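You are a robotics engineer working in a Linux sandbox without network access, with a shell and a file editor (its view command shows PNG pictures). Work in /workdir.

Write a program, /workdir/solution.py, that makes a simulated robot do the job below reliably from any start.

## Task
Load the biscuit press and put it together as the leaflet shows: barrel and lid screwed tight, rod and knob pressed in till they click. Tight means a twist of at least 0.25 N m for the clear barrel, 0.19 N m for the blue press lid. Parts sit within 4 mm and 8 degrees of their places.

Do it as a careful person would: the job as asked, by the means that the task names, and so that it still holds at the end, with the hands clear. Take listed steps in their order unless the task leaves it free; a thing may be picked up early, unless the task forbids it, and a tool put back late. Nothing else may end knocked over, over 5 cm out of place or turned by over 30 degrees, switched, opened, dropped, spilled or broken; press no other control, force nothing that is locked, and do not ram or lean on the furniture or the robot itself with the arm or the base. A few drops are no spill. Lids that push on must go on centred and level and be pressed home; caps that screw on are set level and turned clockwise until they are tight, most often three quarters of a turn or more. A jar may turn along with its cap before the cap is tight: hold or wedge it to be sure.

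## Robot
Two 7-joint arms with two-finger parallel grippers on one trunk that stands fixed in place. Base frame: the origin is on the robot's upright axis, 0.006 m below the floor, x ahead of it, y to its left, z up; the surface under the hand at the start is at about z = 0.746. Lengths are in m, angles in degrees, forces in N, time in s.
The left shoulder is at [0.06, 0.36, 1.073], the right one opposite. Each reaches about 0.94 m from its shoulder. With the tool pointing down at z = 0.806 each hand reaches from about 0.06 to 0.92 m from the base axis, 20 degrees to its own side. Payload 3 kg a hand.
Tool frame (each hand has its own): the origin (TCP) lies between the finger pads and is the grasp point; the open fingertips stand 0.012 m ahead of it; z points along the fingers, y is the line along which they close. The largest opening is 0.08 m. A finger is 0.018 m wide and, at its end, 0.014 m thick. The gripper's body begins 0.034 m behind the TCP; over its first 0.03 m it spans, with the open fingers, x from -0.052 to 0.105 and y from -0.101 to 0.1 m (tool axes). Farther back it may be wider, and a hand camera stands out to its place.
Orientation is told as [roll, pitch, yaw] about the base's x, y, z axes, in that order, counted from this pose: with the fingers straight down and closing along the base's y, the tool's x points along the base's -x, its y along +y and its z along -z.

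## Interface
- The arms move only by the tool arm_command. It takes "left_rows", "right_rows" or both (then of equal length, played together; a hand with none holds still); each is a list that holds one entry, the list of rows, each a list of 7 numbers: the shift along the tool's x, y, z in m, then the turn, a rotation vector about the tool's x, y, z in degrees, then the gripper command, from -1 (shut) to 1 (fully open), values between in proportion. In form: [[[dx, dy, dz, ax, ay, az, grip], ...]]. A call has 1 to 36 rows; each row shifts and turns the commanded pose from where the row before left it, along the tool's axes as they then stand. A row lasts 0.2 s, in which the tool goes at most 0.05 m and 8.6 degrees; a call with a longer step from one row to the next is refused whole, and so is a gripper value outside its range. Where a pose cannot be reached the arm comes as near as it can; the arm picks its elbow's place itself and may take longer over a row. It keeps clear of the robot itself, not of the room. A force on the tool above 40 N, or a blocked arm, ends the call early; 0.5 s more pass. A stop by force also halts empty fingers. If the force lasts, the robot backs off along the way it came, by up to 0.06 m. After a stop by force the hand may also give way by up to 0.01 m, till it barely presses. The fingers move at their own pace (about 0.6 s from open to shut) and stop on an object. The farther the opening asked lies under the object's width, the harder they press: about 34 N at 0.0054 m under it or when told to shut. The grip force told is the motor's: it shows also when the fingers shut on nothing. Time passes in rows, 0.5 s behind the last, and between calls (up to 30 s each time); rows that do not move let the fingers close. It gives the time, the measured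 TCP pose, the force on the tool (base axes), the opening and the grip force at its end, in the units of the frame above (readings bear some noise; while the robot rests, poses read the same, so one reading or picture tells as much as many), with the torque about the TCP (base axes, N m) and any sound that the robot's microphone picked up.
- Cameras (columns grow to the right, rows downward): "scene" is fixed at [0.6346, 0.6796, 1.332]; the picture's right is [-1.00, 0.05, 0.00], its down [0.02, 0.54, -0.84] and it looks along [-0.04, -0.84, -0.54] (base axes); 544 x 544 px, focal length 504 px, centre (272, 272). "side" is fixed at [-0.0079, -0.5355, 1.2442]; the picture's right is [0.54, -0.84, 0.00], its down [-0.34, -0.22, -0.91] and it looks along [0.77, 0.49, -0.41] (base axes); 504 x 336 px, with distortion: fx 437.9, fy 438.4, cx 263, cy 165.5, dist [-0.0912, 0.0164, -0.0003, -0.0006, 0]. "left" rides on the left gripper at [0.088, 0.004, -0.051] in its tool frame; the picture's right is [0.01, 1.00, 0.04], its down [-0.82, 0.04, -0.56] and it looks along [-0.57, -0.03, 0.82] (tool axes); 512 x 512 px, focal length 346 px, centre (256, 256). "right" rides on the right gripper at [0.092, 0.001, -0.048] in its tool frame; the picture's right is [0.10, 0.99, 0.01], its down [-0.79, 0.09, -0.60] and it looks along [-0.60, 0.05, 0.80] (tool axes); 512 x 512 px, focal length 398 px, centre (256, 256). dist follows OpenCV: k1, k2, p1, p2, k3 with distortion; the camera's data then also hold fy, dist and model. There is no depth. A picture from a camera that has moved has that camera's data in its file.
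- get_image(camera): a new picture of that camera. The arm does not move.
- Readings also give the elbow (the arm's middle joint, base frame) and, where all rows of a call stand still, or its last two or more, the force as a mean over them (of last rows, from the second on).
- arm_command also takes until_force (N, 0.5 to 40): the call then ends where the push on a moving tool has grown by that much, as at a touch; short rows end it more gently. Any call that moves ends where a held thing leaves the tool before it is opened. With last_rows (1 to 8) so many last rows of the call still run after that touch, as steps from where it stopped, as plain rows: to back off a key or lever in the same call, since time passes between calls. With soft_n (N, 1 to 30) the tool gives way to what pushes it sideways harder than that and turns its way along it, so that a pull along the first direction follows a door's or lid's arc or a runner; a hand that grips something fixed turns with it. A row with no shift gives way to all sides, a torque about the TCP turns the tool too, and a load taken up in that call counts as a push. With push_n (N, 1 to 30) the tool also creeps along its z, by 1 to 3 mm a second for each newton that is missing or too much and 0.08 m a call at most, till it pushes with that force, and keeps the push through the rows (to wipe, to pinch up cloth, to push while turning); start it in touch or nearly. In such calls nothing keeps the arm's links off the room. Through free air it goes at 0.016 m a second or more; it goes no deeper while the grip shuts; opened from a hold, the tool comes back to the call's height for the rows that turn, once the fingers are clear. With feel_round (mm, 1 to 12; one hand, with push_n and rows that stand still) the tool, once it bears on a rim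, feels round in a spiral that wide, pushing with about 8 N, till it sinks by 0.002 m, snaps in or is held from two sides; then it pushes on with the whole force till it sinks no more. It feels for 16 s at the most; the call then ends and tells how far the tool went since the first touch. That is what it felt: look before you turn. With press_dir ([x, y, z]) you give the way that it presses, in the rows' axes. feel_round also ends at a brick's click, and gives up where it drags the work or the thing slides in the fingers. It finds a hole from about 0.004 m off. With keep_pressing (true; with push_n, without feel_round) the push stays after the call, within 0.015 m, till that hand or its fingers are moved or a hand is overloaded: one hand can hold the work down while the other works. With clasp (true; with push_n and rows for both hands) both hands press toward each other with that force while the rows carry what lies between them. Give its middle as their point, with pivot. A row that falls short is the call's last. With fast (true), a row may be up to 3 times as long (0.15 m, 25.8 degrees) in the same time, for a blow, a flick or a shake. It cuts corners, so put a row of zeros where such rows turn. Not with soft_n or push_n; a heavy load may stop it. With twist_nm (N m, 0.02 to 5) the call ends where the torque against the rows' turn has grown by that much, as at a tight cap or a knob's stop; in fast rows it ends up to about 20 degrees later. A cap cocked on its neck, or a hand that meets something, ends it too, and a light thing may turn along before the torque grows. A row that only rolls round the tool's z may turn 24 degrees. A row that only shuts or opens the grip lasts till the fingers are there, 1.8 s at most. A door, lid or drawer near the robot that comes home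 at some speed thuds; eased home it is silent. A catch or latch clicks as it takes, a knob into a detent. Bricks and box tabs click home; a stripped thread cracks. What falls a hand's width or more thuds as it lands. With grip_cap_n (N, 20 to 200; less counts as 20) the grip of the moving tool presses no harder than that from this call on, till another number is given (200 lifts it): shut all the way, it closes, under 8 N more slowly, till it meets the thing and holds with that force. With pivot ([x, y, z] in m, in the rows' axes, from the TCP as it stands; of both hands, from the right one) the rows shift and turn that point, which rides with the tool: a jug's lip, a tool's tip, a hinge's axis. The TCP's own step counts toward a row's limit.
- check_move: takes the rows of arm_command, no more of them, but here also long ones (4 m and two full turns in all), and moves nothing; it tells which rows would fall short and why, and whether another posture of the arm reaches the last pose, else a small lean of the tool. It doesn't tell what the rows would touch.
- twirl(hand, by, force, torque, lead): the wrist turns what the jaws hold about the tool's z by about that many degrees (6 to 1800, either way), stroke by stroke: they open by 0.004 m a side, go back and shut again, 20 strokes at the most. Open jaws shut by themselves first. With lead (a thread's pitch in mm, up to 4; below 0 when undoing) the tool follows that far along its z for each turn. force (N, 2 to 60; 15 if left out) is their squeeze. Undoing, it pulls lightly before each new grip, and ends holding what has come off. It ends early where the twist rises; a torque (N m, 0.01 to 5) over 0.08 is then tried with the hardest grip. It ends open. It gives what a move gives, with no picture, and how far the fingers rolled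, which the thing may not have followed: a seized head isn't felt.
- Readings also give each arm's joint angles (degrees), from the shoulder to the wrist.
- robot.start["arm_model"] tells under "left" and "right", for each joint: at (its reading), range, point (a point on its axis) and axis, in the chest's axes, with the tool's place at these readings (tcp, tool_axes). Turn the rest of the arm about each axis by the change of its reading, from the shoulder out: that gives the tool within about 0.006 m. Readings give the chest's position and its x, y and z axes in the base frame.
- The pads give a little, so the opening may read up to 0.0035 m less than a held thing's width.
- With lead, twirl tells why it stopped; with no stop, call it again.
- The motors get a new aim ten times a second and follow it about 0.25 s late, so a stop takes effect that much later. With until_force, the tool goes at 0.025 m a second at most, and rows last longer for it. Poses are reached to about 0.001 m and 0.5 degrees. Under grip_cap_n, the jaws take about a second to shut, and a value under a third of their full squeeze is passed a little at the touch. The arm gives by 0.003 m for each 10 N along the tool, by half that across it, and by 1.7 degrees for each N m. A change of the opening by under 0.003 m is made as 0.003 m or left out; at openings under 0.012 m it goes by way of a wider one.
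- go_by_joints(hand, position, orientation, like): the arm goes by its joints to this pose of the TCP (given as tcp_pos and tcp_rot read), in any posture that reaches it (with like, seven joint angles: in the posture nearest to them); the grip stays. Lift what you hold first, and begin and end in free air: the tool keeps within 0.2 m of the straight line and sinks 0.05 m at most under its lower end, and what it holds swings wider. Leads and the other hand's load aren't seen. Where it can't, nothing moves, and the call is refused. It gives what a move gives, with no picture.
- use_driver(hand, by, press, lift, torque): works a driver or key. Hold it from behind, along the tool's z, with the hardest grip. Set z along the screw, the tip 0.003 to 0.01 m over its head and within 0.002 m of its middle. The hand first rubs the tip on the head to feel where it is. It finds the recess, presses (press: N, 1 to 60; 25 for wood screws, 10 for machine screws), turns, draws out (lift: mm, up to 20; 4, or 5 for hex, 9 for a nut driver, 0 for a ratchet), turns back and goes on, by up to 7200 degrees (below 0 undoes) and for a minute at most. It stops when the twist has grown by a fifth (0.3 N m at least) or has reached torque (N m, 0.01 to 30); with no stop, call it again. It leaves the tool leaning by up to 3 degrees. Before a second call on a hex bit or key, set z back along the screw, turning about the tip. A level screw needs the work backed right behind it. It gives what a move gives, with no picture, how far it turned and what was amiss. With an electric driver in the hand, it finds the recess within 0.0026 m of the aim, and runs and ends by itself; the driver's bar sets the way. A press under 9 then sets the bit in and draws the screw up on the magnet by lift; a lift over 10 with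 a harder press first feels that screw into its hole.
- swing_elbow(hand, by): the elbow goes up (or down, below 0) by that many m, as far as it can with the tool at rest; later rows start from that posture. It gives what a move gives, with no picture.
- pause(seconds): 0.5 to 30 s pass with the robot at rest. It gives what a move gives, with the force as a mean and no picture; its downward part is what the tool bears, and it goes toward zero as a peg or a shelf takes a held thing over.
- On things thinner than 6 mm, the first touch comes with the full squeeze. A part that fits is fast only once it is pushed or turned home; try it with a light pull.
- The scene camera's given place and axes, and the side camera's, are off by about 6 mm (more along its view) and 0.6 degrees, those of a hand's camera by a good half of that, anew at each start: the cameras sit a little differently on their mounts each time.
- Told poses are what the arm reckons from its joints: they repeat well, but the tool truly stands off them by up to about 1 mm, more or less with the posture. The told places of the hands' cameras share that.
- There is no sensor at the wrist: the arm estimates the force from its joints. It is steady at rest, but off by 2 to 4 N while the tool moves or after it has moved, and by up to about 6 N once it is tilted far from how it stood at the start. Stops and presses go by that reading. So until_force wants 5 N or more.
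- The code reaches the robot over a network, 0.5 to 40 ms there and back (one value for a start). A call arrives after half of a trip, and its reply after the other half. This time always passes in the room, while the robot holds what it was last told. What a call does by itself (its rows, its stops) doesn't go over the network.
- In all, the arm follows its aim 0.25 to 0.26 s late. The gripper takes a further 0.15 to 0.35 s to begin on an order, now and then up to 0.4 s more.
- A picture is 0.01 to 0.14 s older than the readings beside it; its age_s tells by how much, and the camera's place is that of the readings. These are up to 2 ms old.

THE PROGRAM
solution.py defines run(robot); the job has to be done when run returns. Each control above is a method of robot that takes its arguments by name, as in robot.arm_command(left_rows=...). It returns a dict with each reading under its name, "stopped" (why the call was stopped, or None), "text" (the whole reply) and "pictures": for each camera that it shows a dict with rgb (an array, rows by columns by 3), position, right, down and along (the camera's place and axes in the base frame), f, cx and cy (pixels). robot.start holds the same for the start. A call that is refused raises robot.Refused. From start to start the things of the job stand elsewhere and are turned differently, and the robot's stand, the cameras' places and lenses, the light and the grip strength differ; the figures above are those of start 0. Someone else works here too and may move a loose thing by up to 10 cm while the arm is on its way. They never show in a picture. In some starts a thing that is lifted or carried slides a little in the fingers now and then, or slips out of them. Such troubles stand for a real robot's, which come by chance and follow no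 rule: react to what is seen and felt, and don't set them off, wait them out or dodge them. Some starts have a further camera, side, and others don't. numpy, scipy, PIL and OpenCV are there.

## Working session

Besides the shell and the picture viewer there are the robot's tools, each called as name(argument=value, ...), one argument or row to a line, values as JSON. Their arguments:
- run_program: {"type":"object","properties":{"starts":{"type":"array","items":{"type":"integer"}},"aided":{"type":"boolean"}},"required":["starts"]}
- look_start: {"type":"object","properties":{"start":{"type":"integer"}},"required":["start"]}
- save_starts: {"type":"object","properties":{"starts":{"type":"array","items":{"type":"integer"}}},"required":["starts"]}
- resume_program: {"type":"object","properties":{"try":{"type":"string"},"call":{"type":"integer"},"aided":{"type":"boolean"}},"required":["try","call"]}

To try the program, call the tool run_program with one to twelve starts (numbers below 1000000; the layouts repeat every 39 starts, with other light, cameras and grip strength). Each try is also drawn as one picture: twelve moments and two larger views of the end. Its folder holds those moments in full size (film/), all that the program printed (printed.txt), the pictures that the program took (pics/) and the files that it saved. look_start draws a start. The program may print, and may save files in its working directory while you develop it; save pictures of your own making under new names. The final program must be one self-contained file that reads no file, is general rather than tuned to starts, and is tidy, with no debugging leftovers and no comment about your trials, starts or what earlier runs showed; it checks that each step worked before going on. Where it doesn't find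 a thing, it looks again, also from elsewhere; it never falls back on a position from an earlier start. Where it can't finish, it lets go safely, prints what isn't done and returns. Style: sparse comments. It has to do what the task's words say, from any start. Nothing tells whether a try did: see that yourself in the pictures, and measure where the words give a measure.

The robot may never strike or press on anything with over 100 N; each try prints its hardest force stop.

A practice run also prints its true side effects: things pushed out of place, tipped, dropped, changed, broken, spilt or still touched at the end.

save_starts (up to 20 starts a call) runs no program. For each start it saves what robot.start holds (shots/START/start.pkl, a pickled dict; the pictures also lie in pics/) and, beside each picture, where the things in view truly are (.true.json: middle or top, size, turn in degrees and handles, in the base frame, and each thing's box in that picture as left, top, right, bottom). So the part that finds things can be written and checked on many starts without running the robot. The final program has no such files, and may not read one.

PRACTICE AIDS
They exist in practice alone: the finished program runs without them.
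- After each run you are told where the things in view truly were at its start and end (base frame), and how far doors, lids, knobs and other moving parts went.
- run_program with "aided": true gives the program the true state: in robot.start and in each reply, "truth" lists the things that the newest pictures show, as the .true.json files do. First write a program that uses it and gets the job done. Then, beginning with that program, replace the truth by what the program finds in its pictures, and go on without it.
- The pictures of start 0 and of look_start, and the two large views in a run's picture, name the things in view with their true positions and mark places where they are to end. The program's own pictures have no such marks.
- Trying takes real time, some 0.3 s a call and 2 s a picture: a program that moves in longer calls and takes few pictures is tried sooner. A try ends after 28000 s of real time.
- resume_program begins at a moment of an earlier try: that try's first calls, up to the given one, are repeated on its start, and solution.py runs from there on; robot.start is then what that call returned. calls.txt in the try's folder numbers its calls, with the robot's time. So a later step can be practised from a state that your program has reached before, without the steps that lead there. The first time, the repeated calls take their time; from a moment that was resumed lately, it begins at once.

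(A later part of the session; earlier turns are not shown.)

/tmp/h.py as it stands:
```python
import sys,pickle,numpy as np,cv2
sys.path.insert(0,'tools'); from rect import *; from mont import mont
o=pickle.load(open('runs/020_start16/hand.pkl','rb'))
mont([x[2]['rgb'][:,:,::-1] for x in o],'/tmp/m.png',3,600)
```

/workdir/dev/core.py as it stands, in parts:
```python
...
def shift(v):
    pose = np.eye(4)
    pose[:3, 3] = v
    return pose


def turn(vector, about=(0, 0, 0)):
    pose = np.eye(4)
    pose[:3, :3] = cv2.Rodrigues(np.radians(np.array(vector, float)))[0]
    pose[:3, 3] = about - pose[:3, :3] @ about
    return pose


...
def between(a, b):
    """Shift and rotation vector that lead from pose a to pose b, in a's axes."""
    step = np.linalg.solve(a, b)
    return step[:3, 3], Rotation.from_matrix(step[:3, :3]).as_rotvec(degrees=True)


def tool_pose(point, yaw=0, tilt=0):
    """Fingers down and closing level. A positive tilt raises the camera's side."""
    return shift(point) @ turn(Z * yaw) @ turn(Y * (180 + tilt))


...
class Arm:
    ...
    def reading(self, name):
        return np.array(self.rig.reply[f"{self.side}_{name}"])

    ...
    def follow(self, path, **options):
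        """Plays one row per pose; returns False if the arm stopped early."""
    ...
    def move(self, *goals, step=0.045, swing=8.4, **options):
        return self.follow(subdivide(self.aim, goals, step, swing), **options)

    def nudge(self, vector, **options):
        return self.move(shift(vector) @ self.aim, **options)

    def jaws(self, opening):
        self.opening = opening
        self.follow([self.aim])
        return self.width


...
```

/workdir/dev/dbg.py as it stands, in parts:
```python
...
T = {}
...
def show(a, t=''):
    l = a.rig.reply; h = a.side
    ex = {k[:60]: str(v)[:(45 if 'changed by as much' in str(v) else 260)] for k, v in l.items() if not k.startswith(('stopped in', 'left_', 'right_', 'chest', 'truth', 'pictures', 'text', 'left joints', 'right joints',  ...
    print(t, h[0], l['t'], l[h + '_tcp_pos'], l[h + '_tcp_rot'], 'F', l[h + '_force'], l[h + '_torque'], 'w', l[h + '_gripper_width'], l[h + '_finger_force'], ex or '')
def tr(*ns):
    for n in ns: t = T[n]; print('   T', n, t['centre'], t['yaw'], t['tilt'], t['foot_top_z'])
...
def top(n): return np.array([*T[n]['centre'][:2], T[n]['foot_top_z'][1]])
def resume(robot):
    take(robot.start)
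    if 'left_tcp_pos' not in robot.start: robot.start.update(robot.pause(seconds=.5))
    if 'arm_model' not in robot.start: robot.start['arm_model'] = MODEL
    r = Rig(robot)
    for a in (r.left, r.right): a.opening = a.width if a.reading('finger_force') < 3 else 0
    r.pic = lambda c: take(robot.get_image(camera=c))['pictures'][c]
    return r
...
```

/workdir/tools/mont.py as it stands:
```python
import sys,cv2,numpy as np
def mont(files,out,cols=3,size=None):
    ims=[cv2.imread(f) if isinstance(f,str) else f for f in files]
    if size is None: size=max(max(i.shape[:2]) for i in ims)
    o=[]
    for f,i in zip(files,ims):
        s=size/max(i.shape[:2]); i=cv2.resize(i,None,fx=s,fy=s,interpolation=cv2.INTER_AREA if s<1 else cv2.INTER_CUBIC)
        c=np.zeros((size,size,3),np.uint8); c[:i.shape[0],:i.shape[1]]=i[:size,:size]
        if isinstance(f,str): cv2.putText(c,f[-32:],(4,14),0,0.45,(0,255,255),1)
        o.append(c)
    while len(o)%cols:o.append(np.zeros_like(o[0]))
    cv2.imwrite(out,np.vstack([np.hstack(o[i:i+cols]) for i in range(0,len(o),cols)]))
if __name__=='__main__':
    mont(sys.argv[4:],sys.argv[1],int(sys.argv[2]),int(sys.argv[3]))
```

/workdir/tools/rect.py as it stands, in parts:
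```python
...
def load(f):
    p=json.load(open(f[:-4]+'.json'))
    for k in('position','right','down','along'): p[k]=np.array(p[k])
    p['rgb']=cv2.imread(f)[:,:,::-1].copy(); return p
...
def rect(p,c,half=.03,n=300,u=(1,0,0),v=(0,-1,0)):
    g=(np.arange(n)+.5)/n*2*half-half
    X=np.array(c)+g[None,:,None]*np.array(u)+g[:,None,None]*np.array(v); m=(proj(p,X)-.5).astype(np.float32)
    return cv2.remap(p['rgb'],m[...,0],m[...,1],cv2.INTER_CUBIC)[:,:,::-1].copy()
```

View /tmp/m.png

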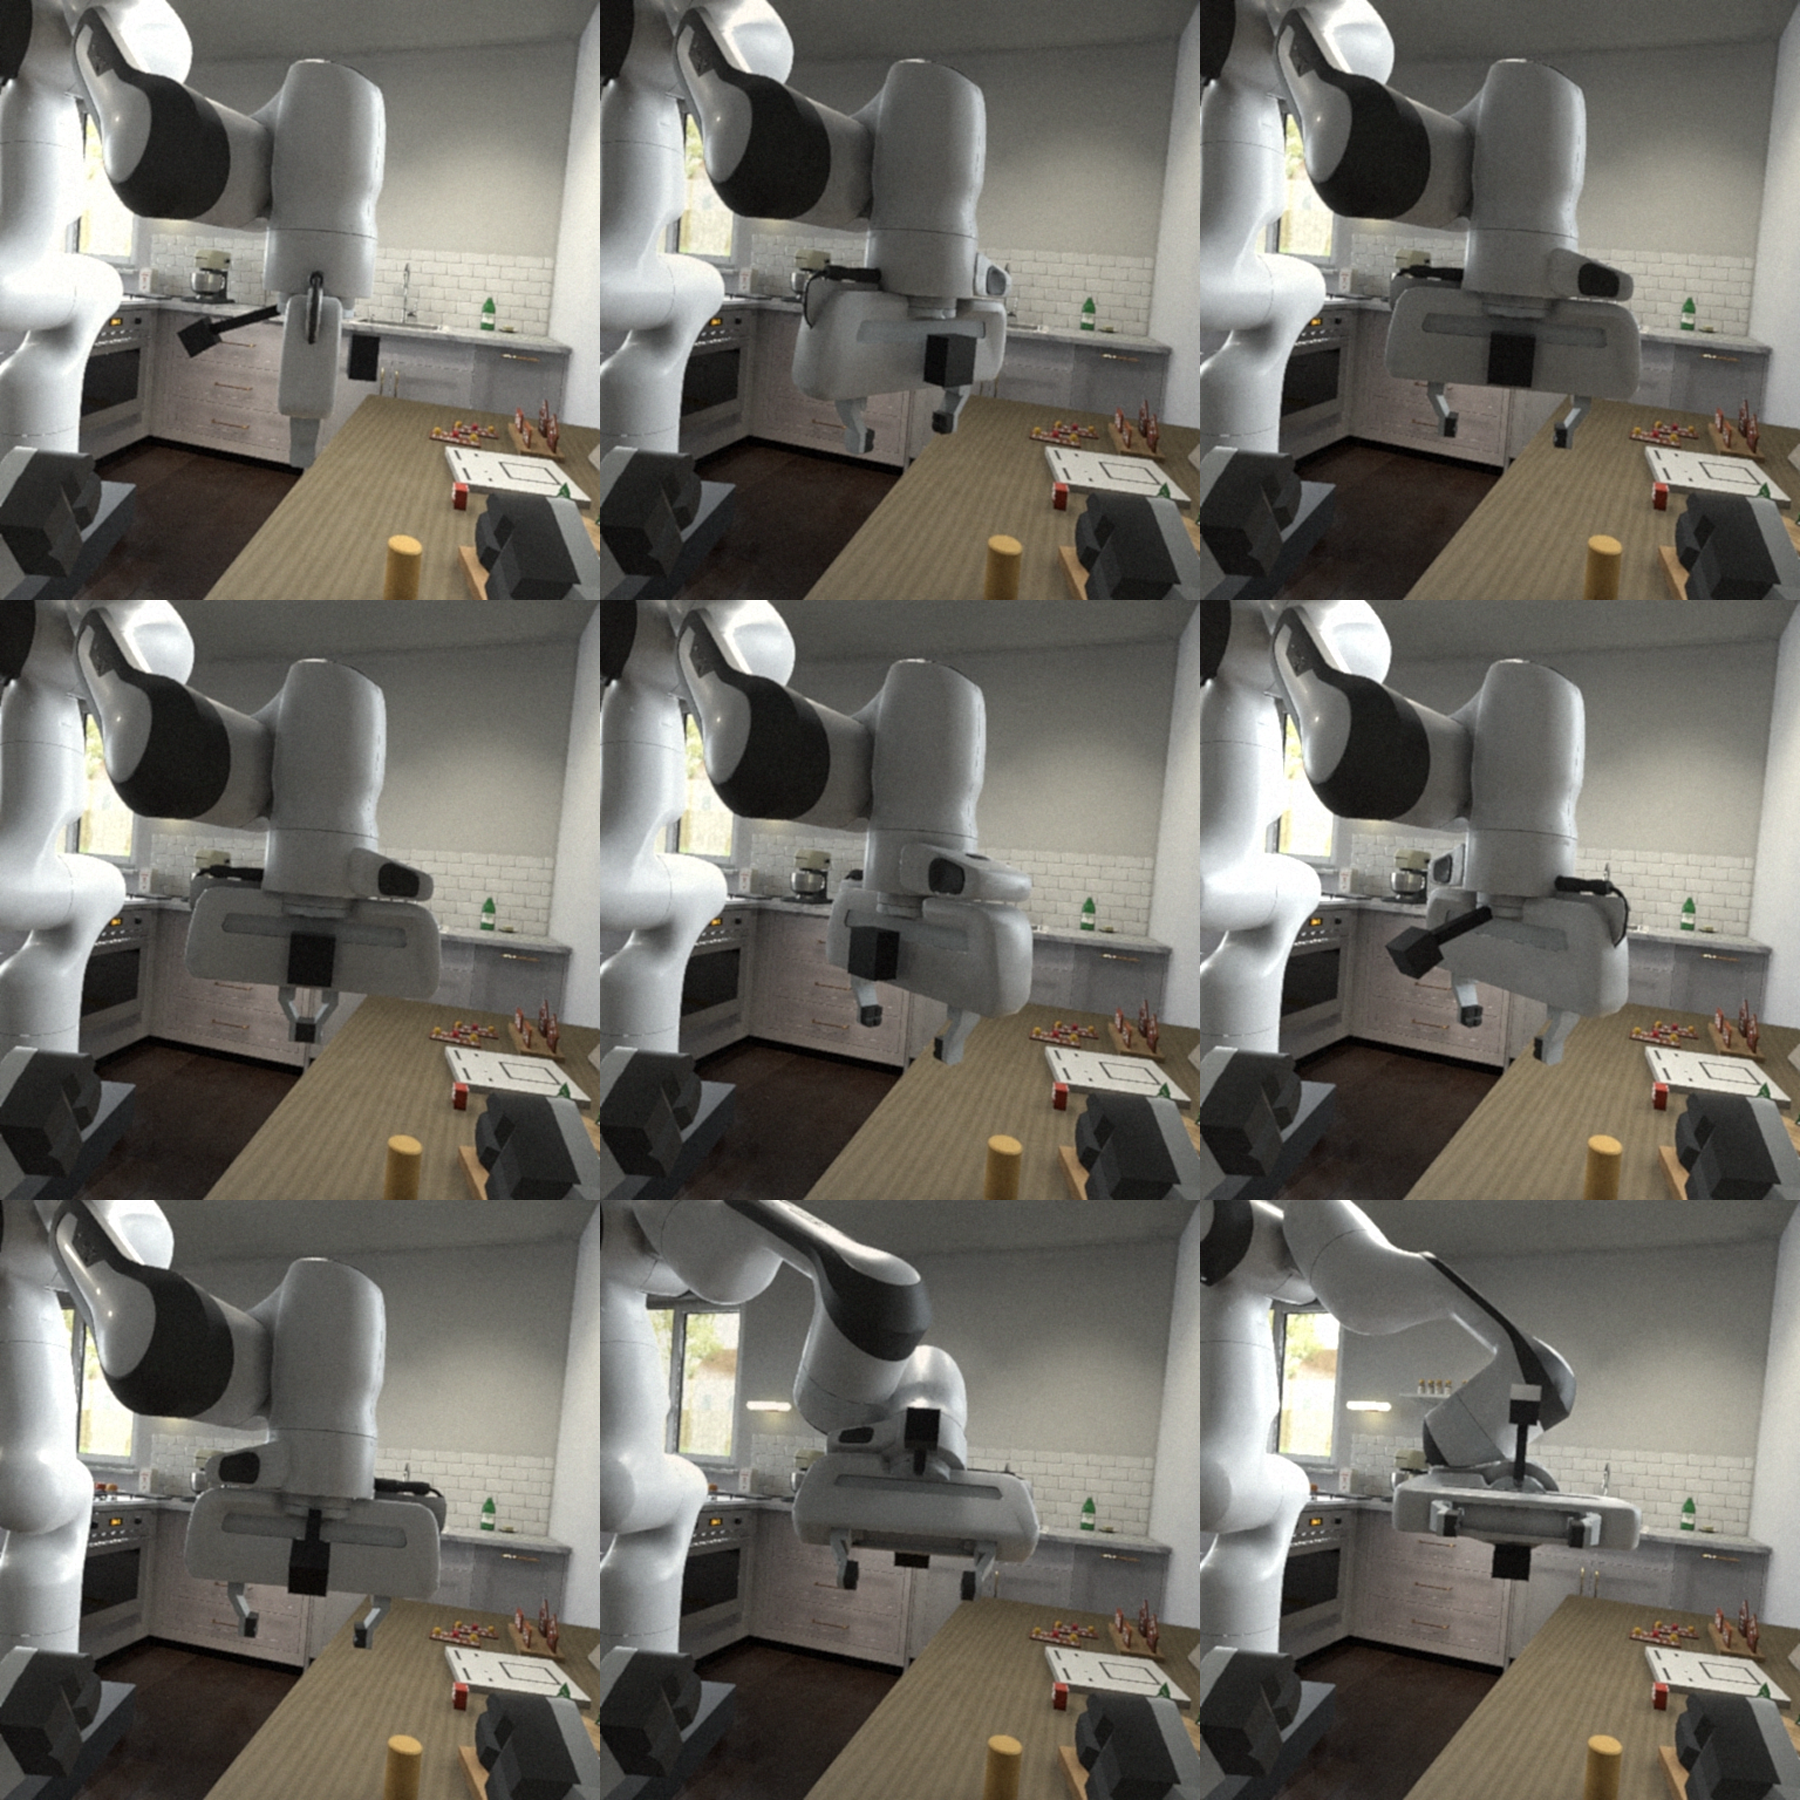

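```bash
cd /workdir && cat >> /tmp/h.py <<'EOF'
ims=[]
for i,ax,half,cz in((0,0,.15,-.12),(2,1,.15,-.12),(3,1,.05,-.02),(6,1,.15,-.12)):
    P=o[i][0]; n=900
    im=rect(o[i][2],P[:3,3]+P[:3,2]*cz,half,n,P[:3,ax],P[:3,2]); im=cv2.convertScaleAbs(im,alpha=1.5)
    st=20 if half>.1 else 10
    for v in range(-300,300,st):
        u=int((v/1000+half)/2/half*n); cv2.line(im,(u,0),(u,n),(0,200,255),1); cv2.putText(im,str(v),(u+2,n-5),0,.4,(0,255,255))
        u=int((v/1000-cz+half)/2/half*n); cv2.line(im,(0,u),(n,u),(0,200,255),1); cv2.putText(im,str(v),(2,u-2),0,.4,(0,0,255))
    ims.append(im)
mont(ims,'/tmp/m.png',2,800)
P=o[0][0]; c=o[0][4]; print(P[:3,:3].T@(c['position']-P[:3,3]),P[:3,:3].T@c['along'])
from scipy.spatial.transform import Rotation as Rot
A=[]
for s in range(39):
    S=pickle.load(open(f'shots/{s}/start.pkl','rb'))
    for h in('left','right'):
        R=Rot.from_euler('xyz',S[h+'_tcp_rot'],degrees=True).as_matrix()@np.diag([-1,1,-1.]); c=S['pictures'][h]
        A.append([*R.T@(c['position']-S[h+'_tcp_pos']),*R.T@c['along'],c['f']])
print(np.min(A,0).round(3),np.max(A,0).round(3))
EOF
python3 /tmp/h.py
```

```text
[ 0.08479237 -0.004448   -0.0486    ] [-0.48875213  0.02785308  0.872     ]
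[ 8.300e-02 -5.000e-03 -5.400e-02 -6.290e-01 -6.600e-02  7.760e-01
  3.284e+02] [ 9.500e-02  7.000e-03 -4.600e-02 -4.890e-01  6.600e-02  8.720e-01
  4.135e+02]
```

View /tmp/m.png

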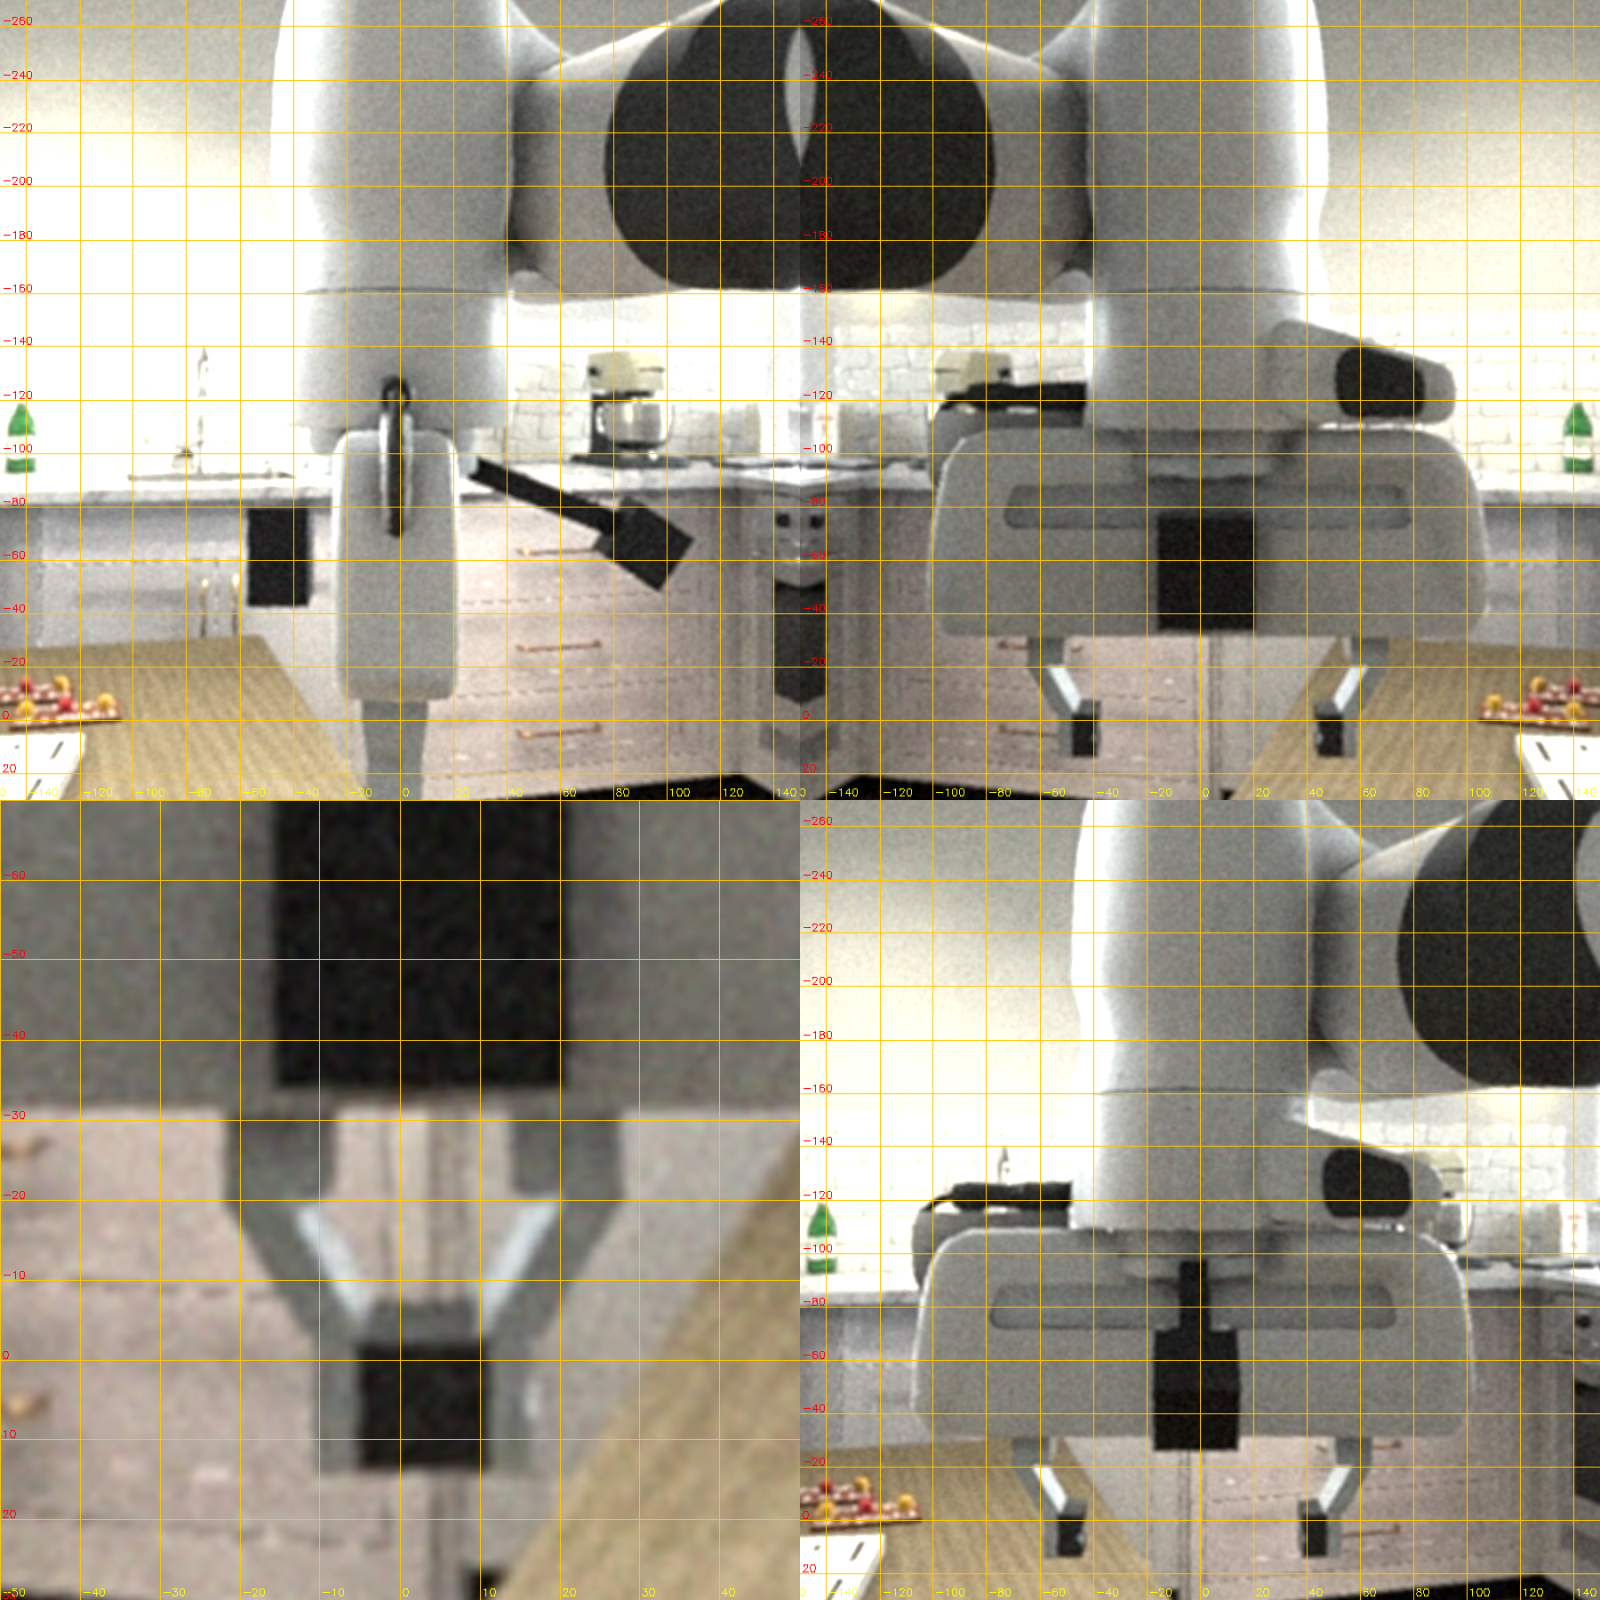

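```bash
cd /workdir
grep -n "209.2\|208\." runs/017_start16/calls.txt; cat dev/core.py dev/dbg.py > solution.py; cat >> solution.py <<'EOF'
def run(robot):
    r=resume(robot); L,R=r.left,r.right; zt=.738; k=1.01; r.pic('scene')
    A=np.array([.5038,-.0331,zt])
    L.jaws(.03); L.move(tool_pose(A+Z*.25,-20)); L.move(tool_pose(A+Z*.25,-90)); L.jaws(0); r.pic('left'); tr('rod','piston')
    def side(h,yaw=-90,tilt=88): return tool_pose(A+Z*h,yaw,tilt)@shift(-Z*.0035)
    g=side(.1155*k+.0105)
    R.move(g@shift([.05,0,-.12]),g@shift([0,0,-.06])); R.jaws(.05); show(R); r.pic('right')
    R.move(g,step=.005,until_force=8); show(R); r.pic('right'); R.jaws(0); show(R); r.pic('right'); tr('rod','piston','foot')
    L.move(tool_pose(A+Z*.22,-90)); show(L)
    L.nudge(-Z*.04,step=.001,until_force=28); show(L); show(R); r.pic('right'); r.pic('scene'); tr('rod','piston','dough')
    L.move(tool_pose(A+Z*.27,-90)); show(L); R.jaws(.05); R.move(g@shift([0,0,-.1])); r.pic('right');  tr('rod','piston','dough','foot')
    L.aim=L.pose; L.move(tool_pose([.4,.45,1.05],0)); R.nudge(Z*.1)
    c=top('lid'); 
    R.move(tool_pose(c+Z*.15,0)); R.jaws(.08); R.move(tool_pose(c-Z*.005,0)); R.jaws(0); R.jaws(.08); R.nudge(Z*.05)
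    def lid(p,yaw): return tool_pose(p-Z*.008,yaw,40)@shift(-Z*.0035)
    R.move(lid(c+Z*.05,-90)); r.pic('right'); R.move(lid(c,-90),step=.005,until_force=8); show(R); R.jaws(0); show(R); r.pic('right'); tr('lid')
    R.nudge(Z*.22); R.move(lid(A+Z*.24,-90)); r.pic('right'); tr('lid','rod')
    R.move(lid(A+Z*.19,-90),step=.002,until_force=6); show(R); r.pic('right'); tr('lid','rod')
    R.move(lid(A+Z*.125,-90),step=.002,until_force=6); show(R); r.pic('right'); tr('lid','rod')
EOF
```

```text
156:156 209.2 s arm_command
157:157 209.2 s get_image
```

resume_program(
  try="017_start16",
  call=156,
  aided=true,
)

```text
start 16: the program ran to its end; ended at 266 s after 41 calls; force stops 0; side effects: pr lid is still touched; picture: runs/021_start16/film.png
truly, at the start (base frame, m): press foot middle [0.724, 0.113, 0.751], turned -169.0 degrees; star disc middle [0.715, 0.332, 0.771], turned 99.0 degrees; chilled dough log middle [0.577, 0.252, 0.779], turned 159.0 degrees; white piston middle [0.751, -0.004, 0.753], turned 1.0 degrees; red dosing collar middle [0.818, 0.127, 0.748], turned 150.0 degrees; black cross handle middle [0.611, -0.076, 0.746], turned 46.0 degrees; clear barrel middle [0.62, 0.064, 0.763], turned 179.0 degrees; piston rod middle [0.71, 0.259, 0.789], turned 79.0 degrees; blue press lid middle [0.625, -0.228, 0.752], turned -152.0 degrees; blue end knob middle [0.846, 0.197, 0.748], turned 145.0 degrees; parts holder middle [0.711, 0.299, 0.754], turned -92.0 degrees; biscuit chimney middle [0.73, 0.545, 0.757], turned -101.0 degrees
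truly, at the end (base frame, m): press foot middle [0.504, -0.033, 0.751], turned 72.0 degrees; star disc middle [0.504, -0.033, 0.752], turned 0.0 degrees; chilled dough log middle [0.504, -0.033, 0.794], turned -111.0 degrees; white piston middle [0.505, -0.033, 0.849], turned 1.0 degrees; red dosing collar middle [0.818, 0.127, 0.748], turned 150.0 degrees; black cross handle middle [0.611, -0.076, 0.746], turned 46.0 degrees; clear barrel middle [0.504, -0.033, 0.804], turned 168.0 degrees; piston rod middle [0.505, -0.033, 0.893], turned 85.0 degrees; blue press lid middle [0.505, -0.035, 0.904], turned -153.0 degrees; blue end knob middle [0.846, 0.197, 0.748], turned 145.0 degrees; parts holder middle [0.711, 0.299, 0.754], turned -92.0 degrees
   T rod [0.504, -0.033, 0.895] 81.0 0 [0.848, 0.941]
   T piston [0.504, -0.033, 0.849] 0.0 0 [0.835, 0.863]
 r 219.8 [0.5038, -0.0965, 0.8675] [-2.1, 88.0, -92.0] F [1.7, -1.0, 0.1] [-0.12, 0.01, 0.47] w 0.05 0.0 
 r 222.8 [0.5038, -0.0367, 0.8656] [-2.2, 88.0, -92.1] F [1.7, -0.7, 1.0] [-0.17, -0.1, 0.28] w 0.05 0.1 
 r 224.2 [0.5039, -0.0368, 0.8656] [-0.9, 88.0, -90.9] F [1.9, -0.6, 1.2] [-0.17, -0.13, 0.29] w 0.02 40.1 
   T rod [0.504, -0.033, 0.895] 83.0 0 [0.848, 0.941]
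   T piston [0.504, -0.033, 0.849] 0.0 0 [0.835, 0.863]
   T foot [0.504, -0.033, 0.751] 72.0 0 [0.738, 0.764]
 l 224.9 [0.5037, -0.034, 0.9583] [0.2, 0.3, -90.2] F [-1.0, 0.4, 0.0] [-0.09, 0.09, -0.02] w 0.0 30.9 
 l 230.5 [0.5063, -0.0358, 0.9506] [0.5, -0.1, -90.2] F [-1.6, -1.4, 0.7] [-0.03, -0.07, 0.03] w 0.0 30.3 {'stopped': 'stopped in row 25 (left hand): the force on t', 'heard': 'snap'}
 r 230.5 [0.5052, -0.0369, 0.8646] [0.8, 88.1, -89.1] F [0.5, 0.2, 0.9] [-0.21, -0.1, 0.25] w 0.02 39.8 {'stopped': 'stopped in row 25 (left hand): the force on t', 'heard': 'snap'}
   T rod [0.505, -0.033, 0.892] 85.0 0 [0.845, 0.938]
   T piston [0.505, -0.033, 0.847] 1.0 0 [0.833, 0.861]
   T dough [0.504, -0.033, 0.793] -111.0 0 [0.753, 0.834]
 l 231.5 [0.5042, -0.0328, 1.0069] [0.0, -0.2, -90.2] F [-2.1, -1.0, -0.5] [0.05, -0.11, 0.03] w 0.0 31.1 
   T rod [0.505, -0.033, 0.893] 85.0 0 [0.847, 0.94]
   T piston [0.505, -0.033, 0.849] 1.0 0 [0.835, 0.863]
   T dough [0.504, -0.033, 0.794] -111.0 0 [0.754, 0.835]
   T foot [0.504, -0.033, 0.751] 72.0 0 [0.738, 0.764]
 r 253.4 [0.6259, -0.2311, 0.758] [-0.2, 40.0, -90.2] F [1.2, 0.3, 1.7] [-0.12, 0.08, 0.22] w 0.0799 0.0 
 r 255.2 [0.6259, -0.2312, 0.7581] [-0.2, 40.0, -90.2] F [1.3, 0.3, 1.9] [-0.11, 0.08, 0.21] w 0.058 40.0 
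   T lid [0.626, -0.229, 0.752] -153.0 0 [0.738, 0.765]
   T lid [0.505, -0.034, 0.965] -153.0 0 [0.952, 0.978]
   T rod [0.505, -0.033, 0.893] 85.0 0 [0.847, 0.94]
 r 264.1 [0.5058, -0.037, 0.9212] [-0.2, 40.0, -90.3] F [1.3, -0.4, 2.9] [-0.2, 0.0, 0.33] w 0.058 40.4 
   T lid [0.506, -0.035, 0.915] -153.0 0 [0.902, 0.928]
   T rod [0.505, -0.033, 0.893] 85.0 0 [0.847, 0.94]
 r 266.4 [0.5053, -0.0371, 0.9106] [-0.2, 40.0, -90.2] F [-0.2, -1.3, 1.4] [0.05, -0.06, 0.16] w 0.058 39.5 {'stopped': 'stopped in row 8 (right hand): the force on t'}
   T lid [0.505, -0.035, 0.904] -153.0 0 [0.891, 0.918]
   T rod [0.505, -0.033, 0.893] 85.0 0 [0.847, 0.94]
```

```bash
cd /workdir; d=$(ls -d runs/* | tail -1); head -24 $d/printed.txt | cut -c1-420; python3 tools/mont.py /tmp/m.png 4 450 $(ls $d/pics/*_right.png)
```

```text
   T rod [0.504, -0.033, 0.895] 81.0 0 [0.848, 0.941]
   T piston [0.504, -0.033, 0.849] 0.0 0 [0.835, 0.863]
 r 219.8 [0.5038, -0.0965, 0.8675] [-2.1, 88.0, -92.0] F [1.7, -1.0, 0.1] [-0.12, 0.01, 0.47] w 0.05 0.0 
 r 222.8 [0.5038, -0.0367, 0.8656] [-2.2, 88.0, -92.1] F [1.7, -0.7, 1.0] [-0.17, -0.1, 0.28] w 0.05 0.1 
 r 224.2 [0.5039, -0.0368, 0.8656] [-0.9, 88.0, -90.9] F [1.9, -0.6, 1.2] [-0.17, -0.13, 0.29] w 0.02 40.1 
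   T rod [0.504, -0.033, 0.895] 83.0 0 [0.848, 0.941]
   T piston [0.504, -0.033, 0.849] 0.0 0 [0.835, 0.863]
   T foot [0.504, -0.033, 0.751] 72.0 0 [0.738, 0.764]
 l 224.9 [0.5037, -0.034, 0.9583] [0.2, 0.3, -90.2] F [-1.0, 0.4, 0.0] [-0.09, 0.09, -0.02] w 0.0 30.9 
 l 230.5 [0.5063, -0.0358, 0.9506] [0.5, -0.1, -90.2] F [-1.6, -1.4, 0.7] [-0.03, -0.07, 0.03] w 0.0 30.3 {'stopped': 'stopped in row 25 (left hand): the force on t', 'heard': 'snap'}
 r 230.5 [0.5052, -0.0369, 0.8646] [0.8, 88.1, -89.1] F [0.5, 0.2, 0.9] [-0.21, -0.1, 0.25] w 0.02 39.8 {'stopped': 'stopped in row 25 (left hand): the force on t', 'heard': 'snap'}
   T rod [0.505, -0.033, 0.892] 85.0 0 [0.845, 0.938]
   T piston [0.505, -0.033, 0.847] 1.0 0 [0.833, 0.861]
   T dough [0.504, -0.033, 0.793] -111.0 0 [0.753, 0.834]
 l 231.5 [0.5042, -0.0328, 1.0069] [0.0, -0.2, -90.2] F [-2.1, -1.0, -0.5] [0.05, -0.11, 0.03] w 0.0 31.1 
   T rod [0.505, -0.033, 0.893] 85.0 0 [0.847, 0.94]
   T piston [0.505, -0.033, 0.849] 1.0 0 [0.835, 0.863]
   T dough [0.504, -0.033, 0.794] -111.0 0 [0.754, 0.835]
   T foot [0.504, -0.033, 0.751] 72.0 0 [0.738, 0.764]
 r 253.4 [0.6259, -0.2311, 0.758] [-0.2, 40.0, -90.2] F [1.2, 0.3, 1.7] [-0.12, 0.08, 0.22] w 0.0799 0.0 
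 r 255.2 [0.6259, -0.2312, 0.7581] [-0.2, 40.0, -90.2] F [1.3, 0.3, 1.9] [-0.11, 0.08, 0.21] w 0.058 40.0 
   T lid [0.626, -0.229, 0.752] -153.0 0 [0.738, 0.765]
   T lid [0.505, -0.034, 0.965] -153.0 0 [0.952, 0.978]
   T rod [0.505, -0.033, 0.893] 85.0 0 [0.847, 0.94]
```

View /tmp/m.png

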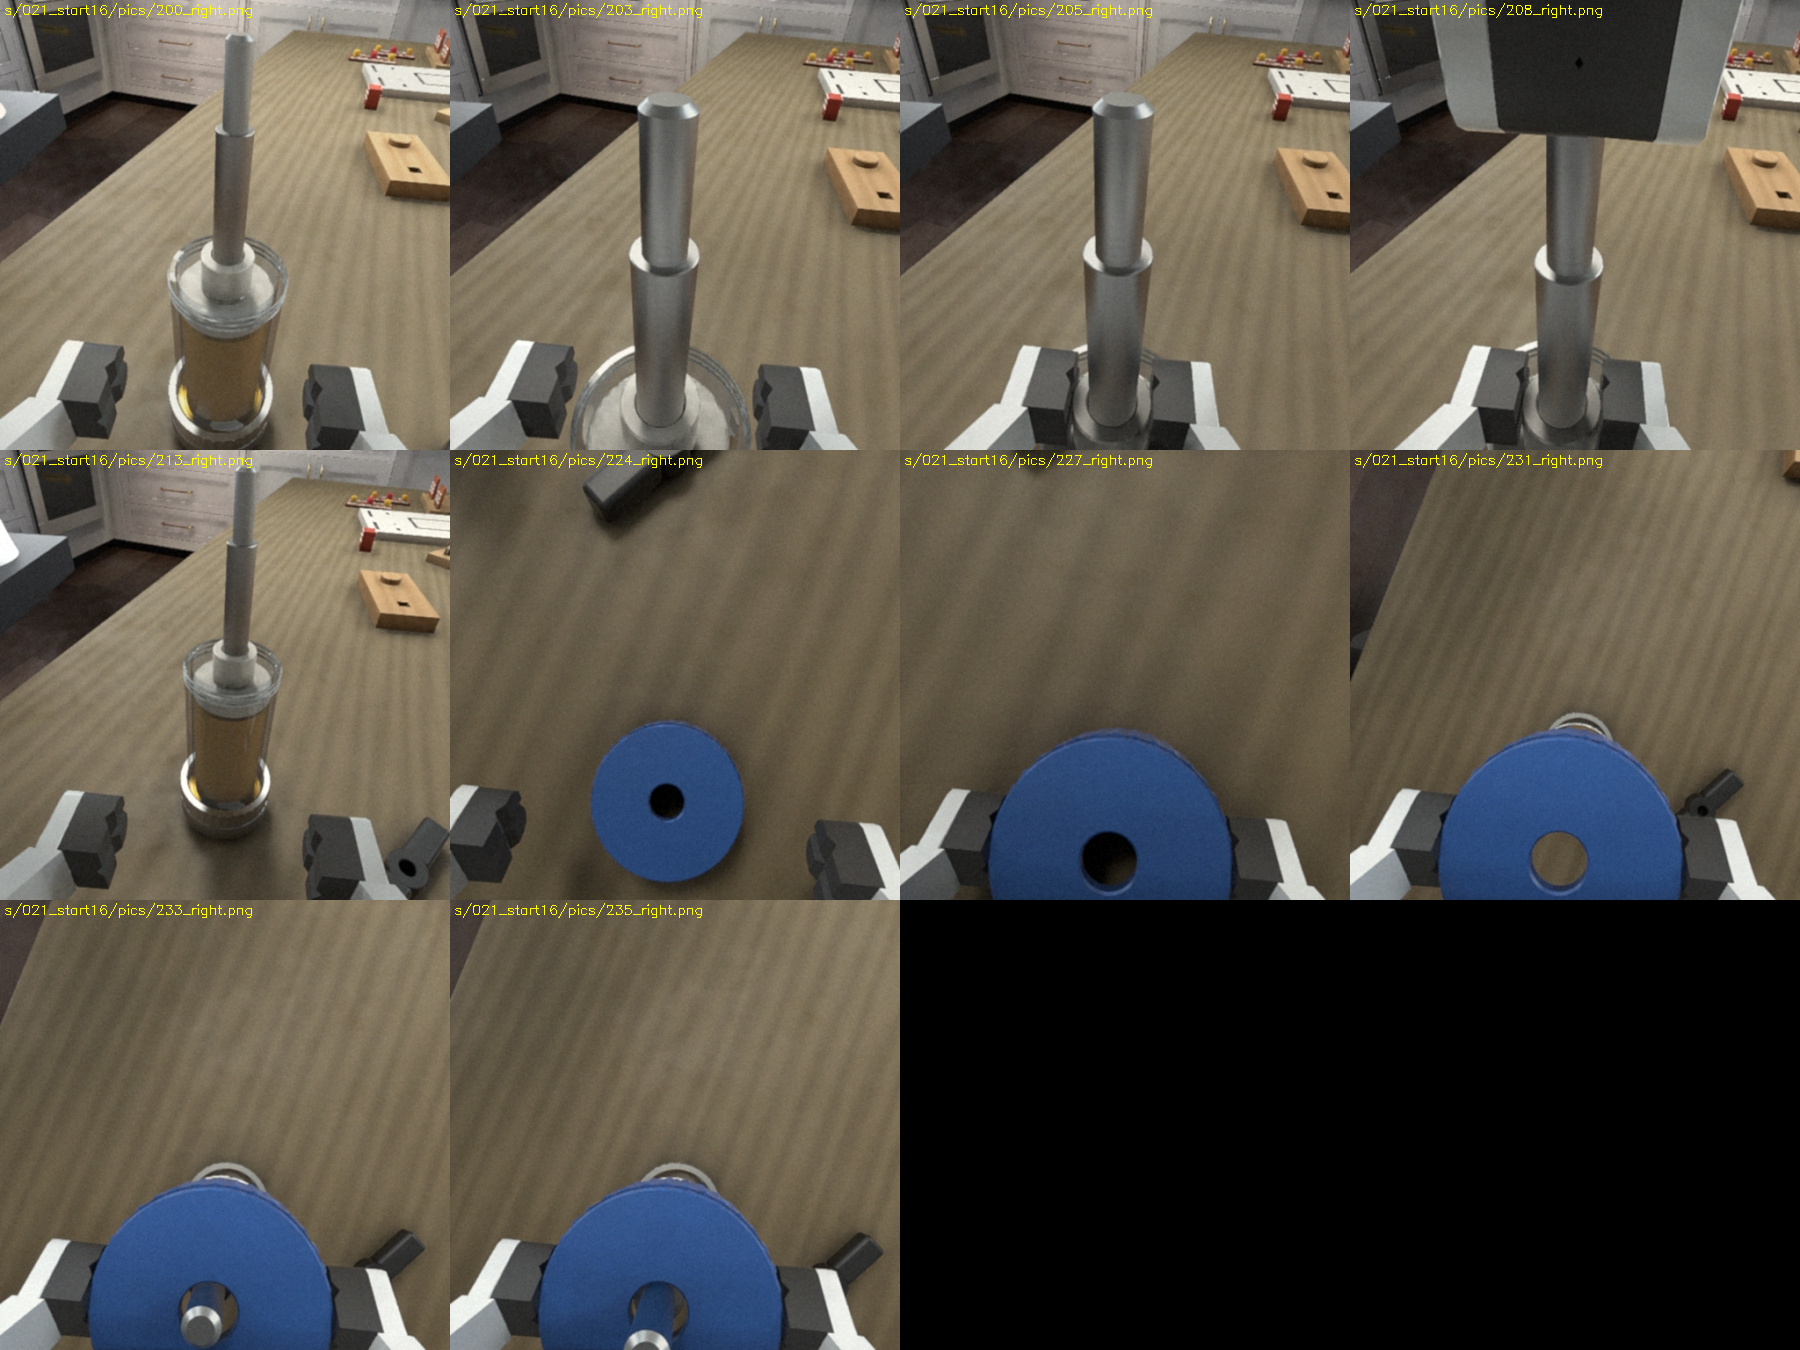

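```bash
cd /workdir && python3 - <<'EOF'
s=open('dev/core.py').read()
s=s.replace('''    def jaws(self, opening):''','''    def settle(self, goal, within=0.0003):
        """Moves to the goal in free air and trims away what the readings show to be left."""
        self.move(goal)
        for _ in range(4):
            offset, spin = between(self.pose, goal)
            if np.linalg.norm(offset) < within and np.linalg.norm(spin) < 0.45:
                break
            self.move(self.aim @ shift(offset) @ turn(spin * 0.7))
        self.aim = goal

    def jaws(self, opening):''')
open('dev/core.py','w').write(s)
EOF
tail -3 runs/021_start16/calls.txt; cat dev/core.py dev/dbg.py > solution.py; cat >> solution.py <<'EOF'
def run(robot):
    r=resume(robot); L,R=r.left,r.right; zt=.738; k=1.01; r.pic('scene')
    A=np.array([.5042,-.0331,zt])
    def lid(p,yaw): return tool_pose(p-Z*.008,yaw,40)@shift(-Z*.0035)
    mv=R.move
    def loud(*a,**k): o=mv(*a,**k); show(R); return o
    R.move=loud
    R.settle(lid(A+Z*.19,-90)); 
    R.move(lid(A+Z*.15,-90),step=.002,until_force=6); r.pic('right'); tr('lid','rod')
    for y in (-45,0,45): R.move(lid(A+Z*.15,y),swing=6); print(R.reading('joint angles'))
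    R.settle(R.aim)
    R.move(lid(A+Z*.125,45),step=.001,until_force=6); r.pic('right'); tr('lid','rod')
    for i in range(4):
        g=R.pose
        R.follow([turn(-Z*a,A)@R.aim for a in range(6,61,6)],push_n=8,press_dir=list(-R.aim[2,:3]),twist_nm=.3); show(R); print(R.reading('joint angles'));r.pic('right'); tr('lid','barrel')
EOF
```

```text
195 264.1 s get_image
196 266.4 s arm_command
197 266.4 s get_image
```

resume_program(
  try="021_start16",
  call=197,
  aided=true,
)

```text
start 16: the program ran to its end; ended at 299 s after 26 calls; force stops 0; side effects: pr lid is still touched; picture: runs/022_start16/film.png
truly, at the start (base frame, m): press foot middle [0.724, 0.113, 0.751], turned -169.0 degrees; star disc middle [0.715, 0.332, 0.771], turned 99.0 degrees; chilled dough log middle [0.577, 0.252, 0.779], turned 159.0 degrees; white piston middle [0.751, -0.004, 0.753], turned 1.0 degrees; red dosing collar middle [0.818, 0.127, 0.748], turned 150.0 degrees; black cross handle middle [0.611, -0.076, 0.746], turned 46.0 degrees; clear barrel middle [0.62, 0.064, 0.763], turned 179.0 degrees; piston rod middle [0.71, 0.259, 0.789], turned 79.0 degrees; blue press lid middle [0.625, -0.228, 0.752], turned -152.0 degrees; blue end knob middle [0.846, 0.197, 0.748], turned 145.0 degrees; parts holder middle [0.711, 0.299, 0.754], turned -92.0 degrees; biscuit chimney middle [0.73, 0.545, 0.757], turned -101.0 degrees
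truly, at the end (base frame, m): press foot middle [0.5, -0.033, 0.751], turned 41.0 degrees; star disc middle [0.5, -0.033, 0.752], turned -32.0 degrees; chilled dough log middle [0.5, -0.033, 0.794], turned -142.0 degrees; white piston middle [0.501, -0.034, 0.849], turned -31.0 degrees; red dosing collar middle [0.818, 0.127, 0.748], turned 150.0 degrees; black cross handle middle [0.611, -0.076, 0.746], turned 46.0 degrees; clear barrel middle [0.5, -0.033, 0.804], turned 137.0 degrees; piston rod middle [0.501, -0.034, 0.893], turned 53.0 degrees; blue press lid middle [0.501, -0.033, 0.863], turned 110.0 degrees; blue end knob middle [0.846, 0.197, 0.748], turned 145.0 degrees; parts holder middle [0.711, 0.299, 0.754], turned -92.0 degrees
T rod [0.505, -0.033, 0.893] 85.0 0 [0.847, 0.94]
 r 276.8 [0.5059, -0.0355, 0.8822] [0.2, 39.9, -45.0] F [-1.1, 0.6, -0.5] [-0.09, -0.16, -0.05] w 0.058 39.7 
[ 16.2  24.7  10.3 116.6  39.   60.2  44.9]
 r 278.9 [0.5065, -0.0336, 0.8822] [-0.1, 39.8, 0.1] F [1.5, -0.8, 1.5] [0.01, -0.05, -0.28] w 0.058 40.4 
[19.8 35.9 11.6 96.  12.7 83.8 26. ]
 r 281.1 [0.5067, -0.0323, 0.8823] [0.1, 40.0, 45.0] F [-0.6, -1.6, 1.4] [0.22, -0.03, -0.36] w 0.058 39.8 
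[ 26.6  40.2  14.3  88.1 -11.7  93.2  -0.4]
 r 281.8 [0.5067, -0.0322, 0.8824] [0.1, 40.0, 44.9] F [-0.7, -1.5, 1.3] [0.21, -0.04, -0.35] w 0.058 40.3 
 r 282.5 [0.5058, -0.031, 0.8834] [0.1, 40.0, 44.9] F [-1.0, -2.2, 0.4] [0.09, -0.05, -0.31] w 0.058 40.4 
 r 283.2 [0.5057, -0.0314, 0.8817] [-0.2, 39.8, 45.1] F [-0.9, -1.7, 1.1] [0.23, 0.06, -0.23] w 0.058 40.1 
 r 284.0 [0.5053, -0.0323, 0.8829] [-0.1, 39.9, 45.1] F [-0.2, -1.3, 1.4] [0.21, 0.0, -0.41] w 0.058 39.9 
 r 284.7 [0.5055, -0.0314, 0.883] [-0.1, 39.9, 45.1] F [0.0, -1.5, 1.2] [0.14, -0.04, -0.5] w 0.058 40.4 
 r 288.6 [0.5054, -0.0309, 0.8707] [-0.3, 40.0, 45.0] F [-0.3, -1.1, 0.8] [0.09, -0.02, -0.28] w 0.058 40.2 {'stopped': 'stopped in row 17 (right hand): the force on '}
   T lid [0.504, -0.032, 0.865] -17.0 0 [0.851, 0.878]
   T rod [0.504, -0.033, 0.893] 85.0 0 [0.847, 0.94]
 r 291.1 [0.5066, -0.0339, 0.8703] [-0.4, 40.1, -15.2] F [-1.6, 1.3, 9.6] [-0.06, -0.12, -0.21] w 0.058 40.1 
[ 17.9  34.   11.1 101.8  20.8  76.4  33.2]
   T lid [0.504, -0.033, 0.864] -77.0 0 [0.851, 0.877]
   T barrel [0.504, -0.033, 0.804] 165.0 0 [0.754, 0.855]
 r 293.9 [0.5059, -0.0368, 0.8699] [-0.3, 40.2, -67.3] F [1.1, 0.7, 3.6] [-0.28, -0.01, 0.13] w 0.058 39.8 {'stopped': 'stopped in row 10 (right hand): the torque grew by the amount asked; the commanded pose is now the measured one'}
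[ 15.2  21.4  12.6 125.5  54.5  45.6  50.4]
   T lid [0.505, -0.034, 0.864] -130.0 0 [0.85, 0.877]
   T barrel [0.505, -0.034, 0.804] 162.0 0 [0.754, 0.855]
 r 296.5 [0.5026, -0.0376, 0.8696] [-0.1, 40.1, -126.9] F [1.6, -1.3, 6.1] [-0.02, -0.02, 0.16] w 0.058 39.5 
[ 25.   18.8  14.9 127.8 132.2   7.2  33.7]
   T lid [0.504, -0.036, 0.863] 171.0 0 [0.85, 0.877]
   T barrel [0.504, -0.036, 0.804] 149.0 0 [0.753, 0.855]
 r 299.1 [0.4983, -0.0332, 0.8694] [-0.2, 40.0, 172.8] F [-3.0, -0.6, 6.9] [-0.02, 0.15, 0.05] w 0.058 39.6 
[ 92.9  44.6 -47.7 109.9 164.9 -19.3  80.6]
   T lid [0.501, -0.033, 0.863] 110.0 0 [0.85, 0.876]
   T barrel [0.5, -0.033, 0.804] 137.0 0 [0.754, 0.855]
```

```bash
cd /workdir; d=$(ls -d runs/* | tail -1); head -22 $d/printed.txt | cut -c1-320
```

```text
 r 267.2 [0.5042, -0.0356, 0.9225] [-0.2, 40.0, -90.3] F [0.7, -0.2, 0.0] [-0.19, -0.01, 0.04] w 0.058 40.4 
 r 267.9 [0.504, -0.0356, 0.9223] [0.5, 40.0, -89.8] F [0.5, -0.4, -0.2] [-0.08, -0.12, 0.0] w 0.058 40.3 
 r 268.6 [0.504, -0.0353, 0.9231] [-0.2, 40.0, -89.7] F [0.1, 0.1, -0.3] [-0.12, 0.01, 0.01] w 0.058 40.2 
 r 269.4 [0.5038, -0.0353, 0.9228] [-0.2, 40.0, -90.2] F [0.3, 0.2, -0.7] [-0.08, -0.08, 0.06] w 0.058 40.2 
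 r 270.1 [0.5039, -0.0353, 0.9228] [-0.2, 40.0, -90.2] F [0.4, 0.3, -0.7] [-0.07, -0.08, 0.07] w 0.058 40.1 
 r 274.6 [0.5043, -0.0355, 0.8825] [-0.2, 40.0, -90.3] F [0.5, -0.1, 1.8] [-0.19, 0.06, 0.15] w 0.058 40.0 
   T lid [0.504, -0.033, 0.876] -153.0 0 [0.863, 0.89]
   T rod [0.505, -0.033, 0.893] 85.0 0 [0.847, 0.94]
 r 276.8 [0.5059, -0.0355, 0.8822] [0.2, 39.9, -45.0] F [-1.1, 0.6, -0.5] [-0.09, -0.16, -0.05] w 0.058 39.7 
[ 16.2  24.7  10.3 116.6  39.   60.2  44.9]
 r 278.9 [0.5065, -0.0336, 0.8822] [-0.1, 39.8, 0.1] F [1.5, -0.8, 1.5] [0.01, -0.05, -0.28] w 0.058 40.4 
[19.8 35.9 11.6 96.  12.7 83.8 26. ]
 r 281.1 [0.5067, -0.0323, 0.8823] [0.1, 40.0, 45.0] F [-0.6, -1.6, 1.4] [0.22, -0.03, -0.36] w 0.058 39.8 
[ 26.6  40.2  14.3  88.1 -11.7  93.2  -0.4]
 r 281.8 [0.5067, -0.0322, 0.8824] [0.1, 40.0, 44.9] F [-0.7, -1.5, 1.3] [0.21, -0.04, -0.35] w 0.058 40.3 
 r 282.5 [0.5058, -0.031, 0.8834] [0.1, 40.0, 44.9] F [-1.0, -2.2, 0.4] [0.09, -0.05, -0.31] w 0.058 40.4 
 r 283.2 [0.5057, -0.0314, 0.8817] [-0.2, 39.8, 45.1] F [-0.9, -1.7, 1.1] [0.23, 0.06, -0.23] w 0.058 40.1 
 r 284.0 [0.5053, -0.0323, 0.8829] [-0.1, 39.9, 45.1] F [-0.2, -1.3, 1.4] [0.21, 0.0, -0.41] w 0.058 39.9 
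 r 284.7 [0.5055, -0.0314, 0.883] [-0.1, 39.9, 45.1] F [0.0, -1.5, 1.2] [0.14, -0.04, -0.5] w 0.058 40.4 
 r 288.6 [0.5054, -0.0309, 0.8707] [-0.3, 40.0, 45.0] F [-0.3, -1.1, 0.8] [0.09, -0.02, -0.28] w 0.058 40.2 {'stopped': 'stopped in row 17 (right hand): the force on '}
   T lid [0.504, -0.032, 0.865] -17.0 0 [0.851, 0.878]
   T rod [0.504, -0.033, 0.893] 85.0 0 [0.847, 0.94]
```

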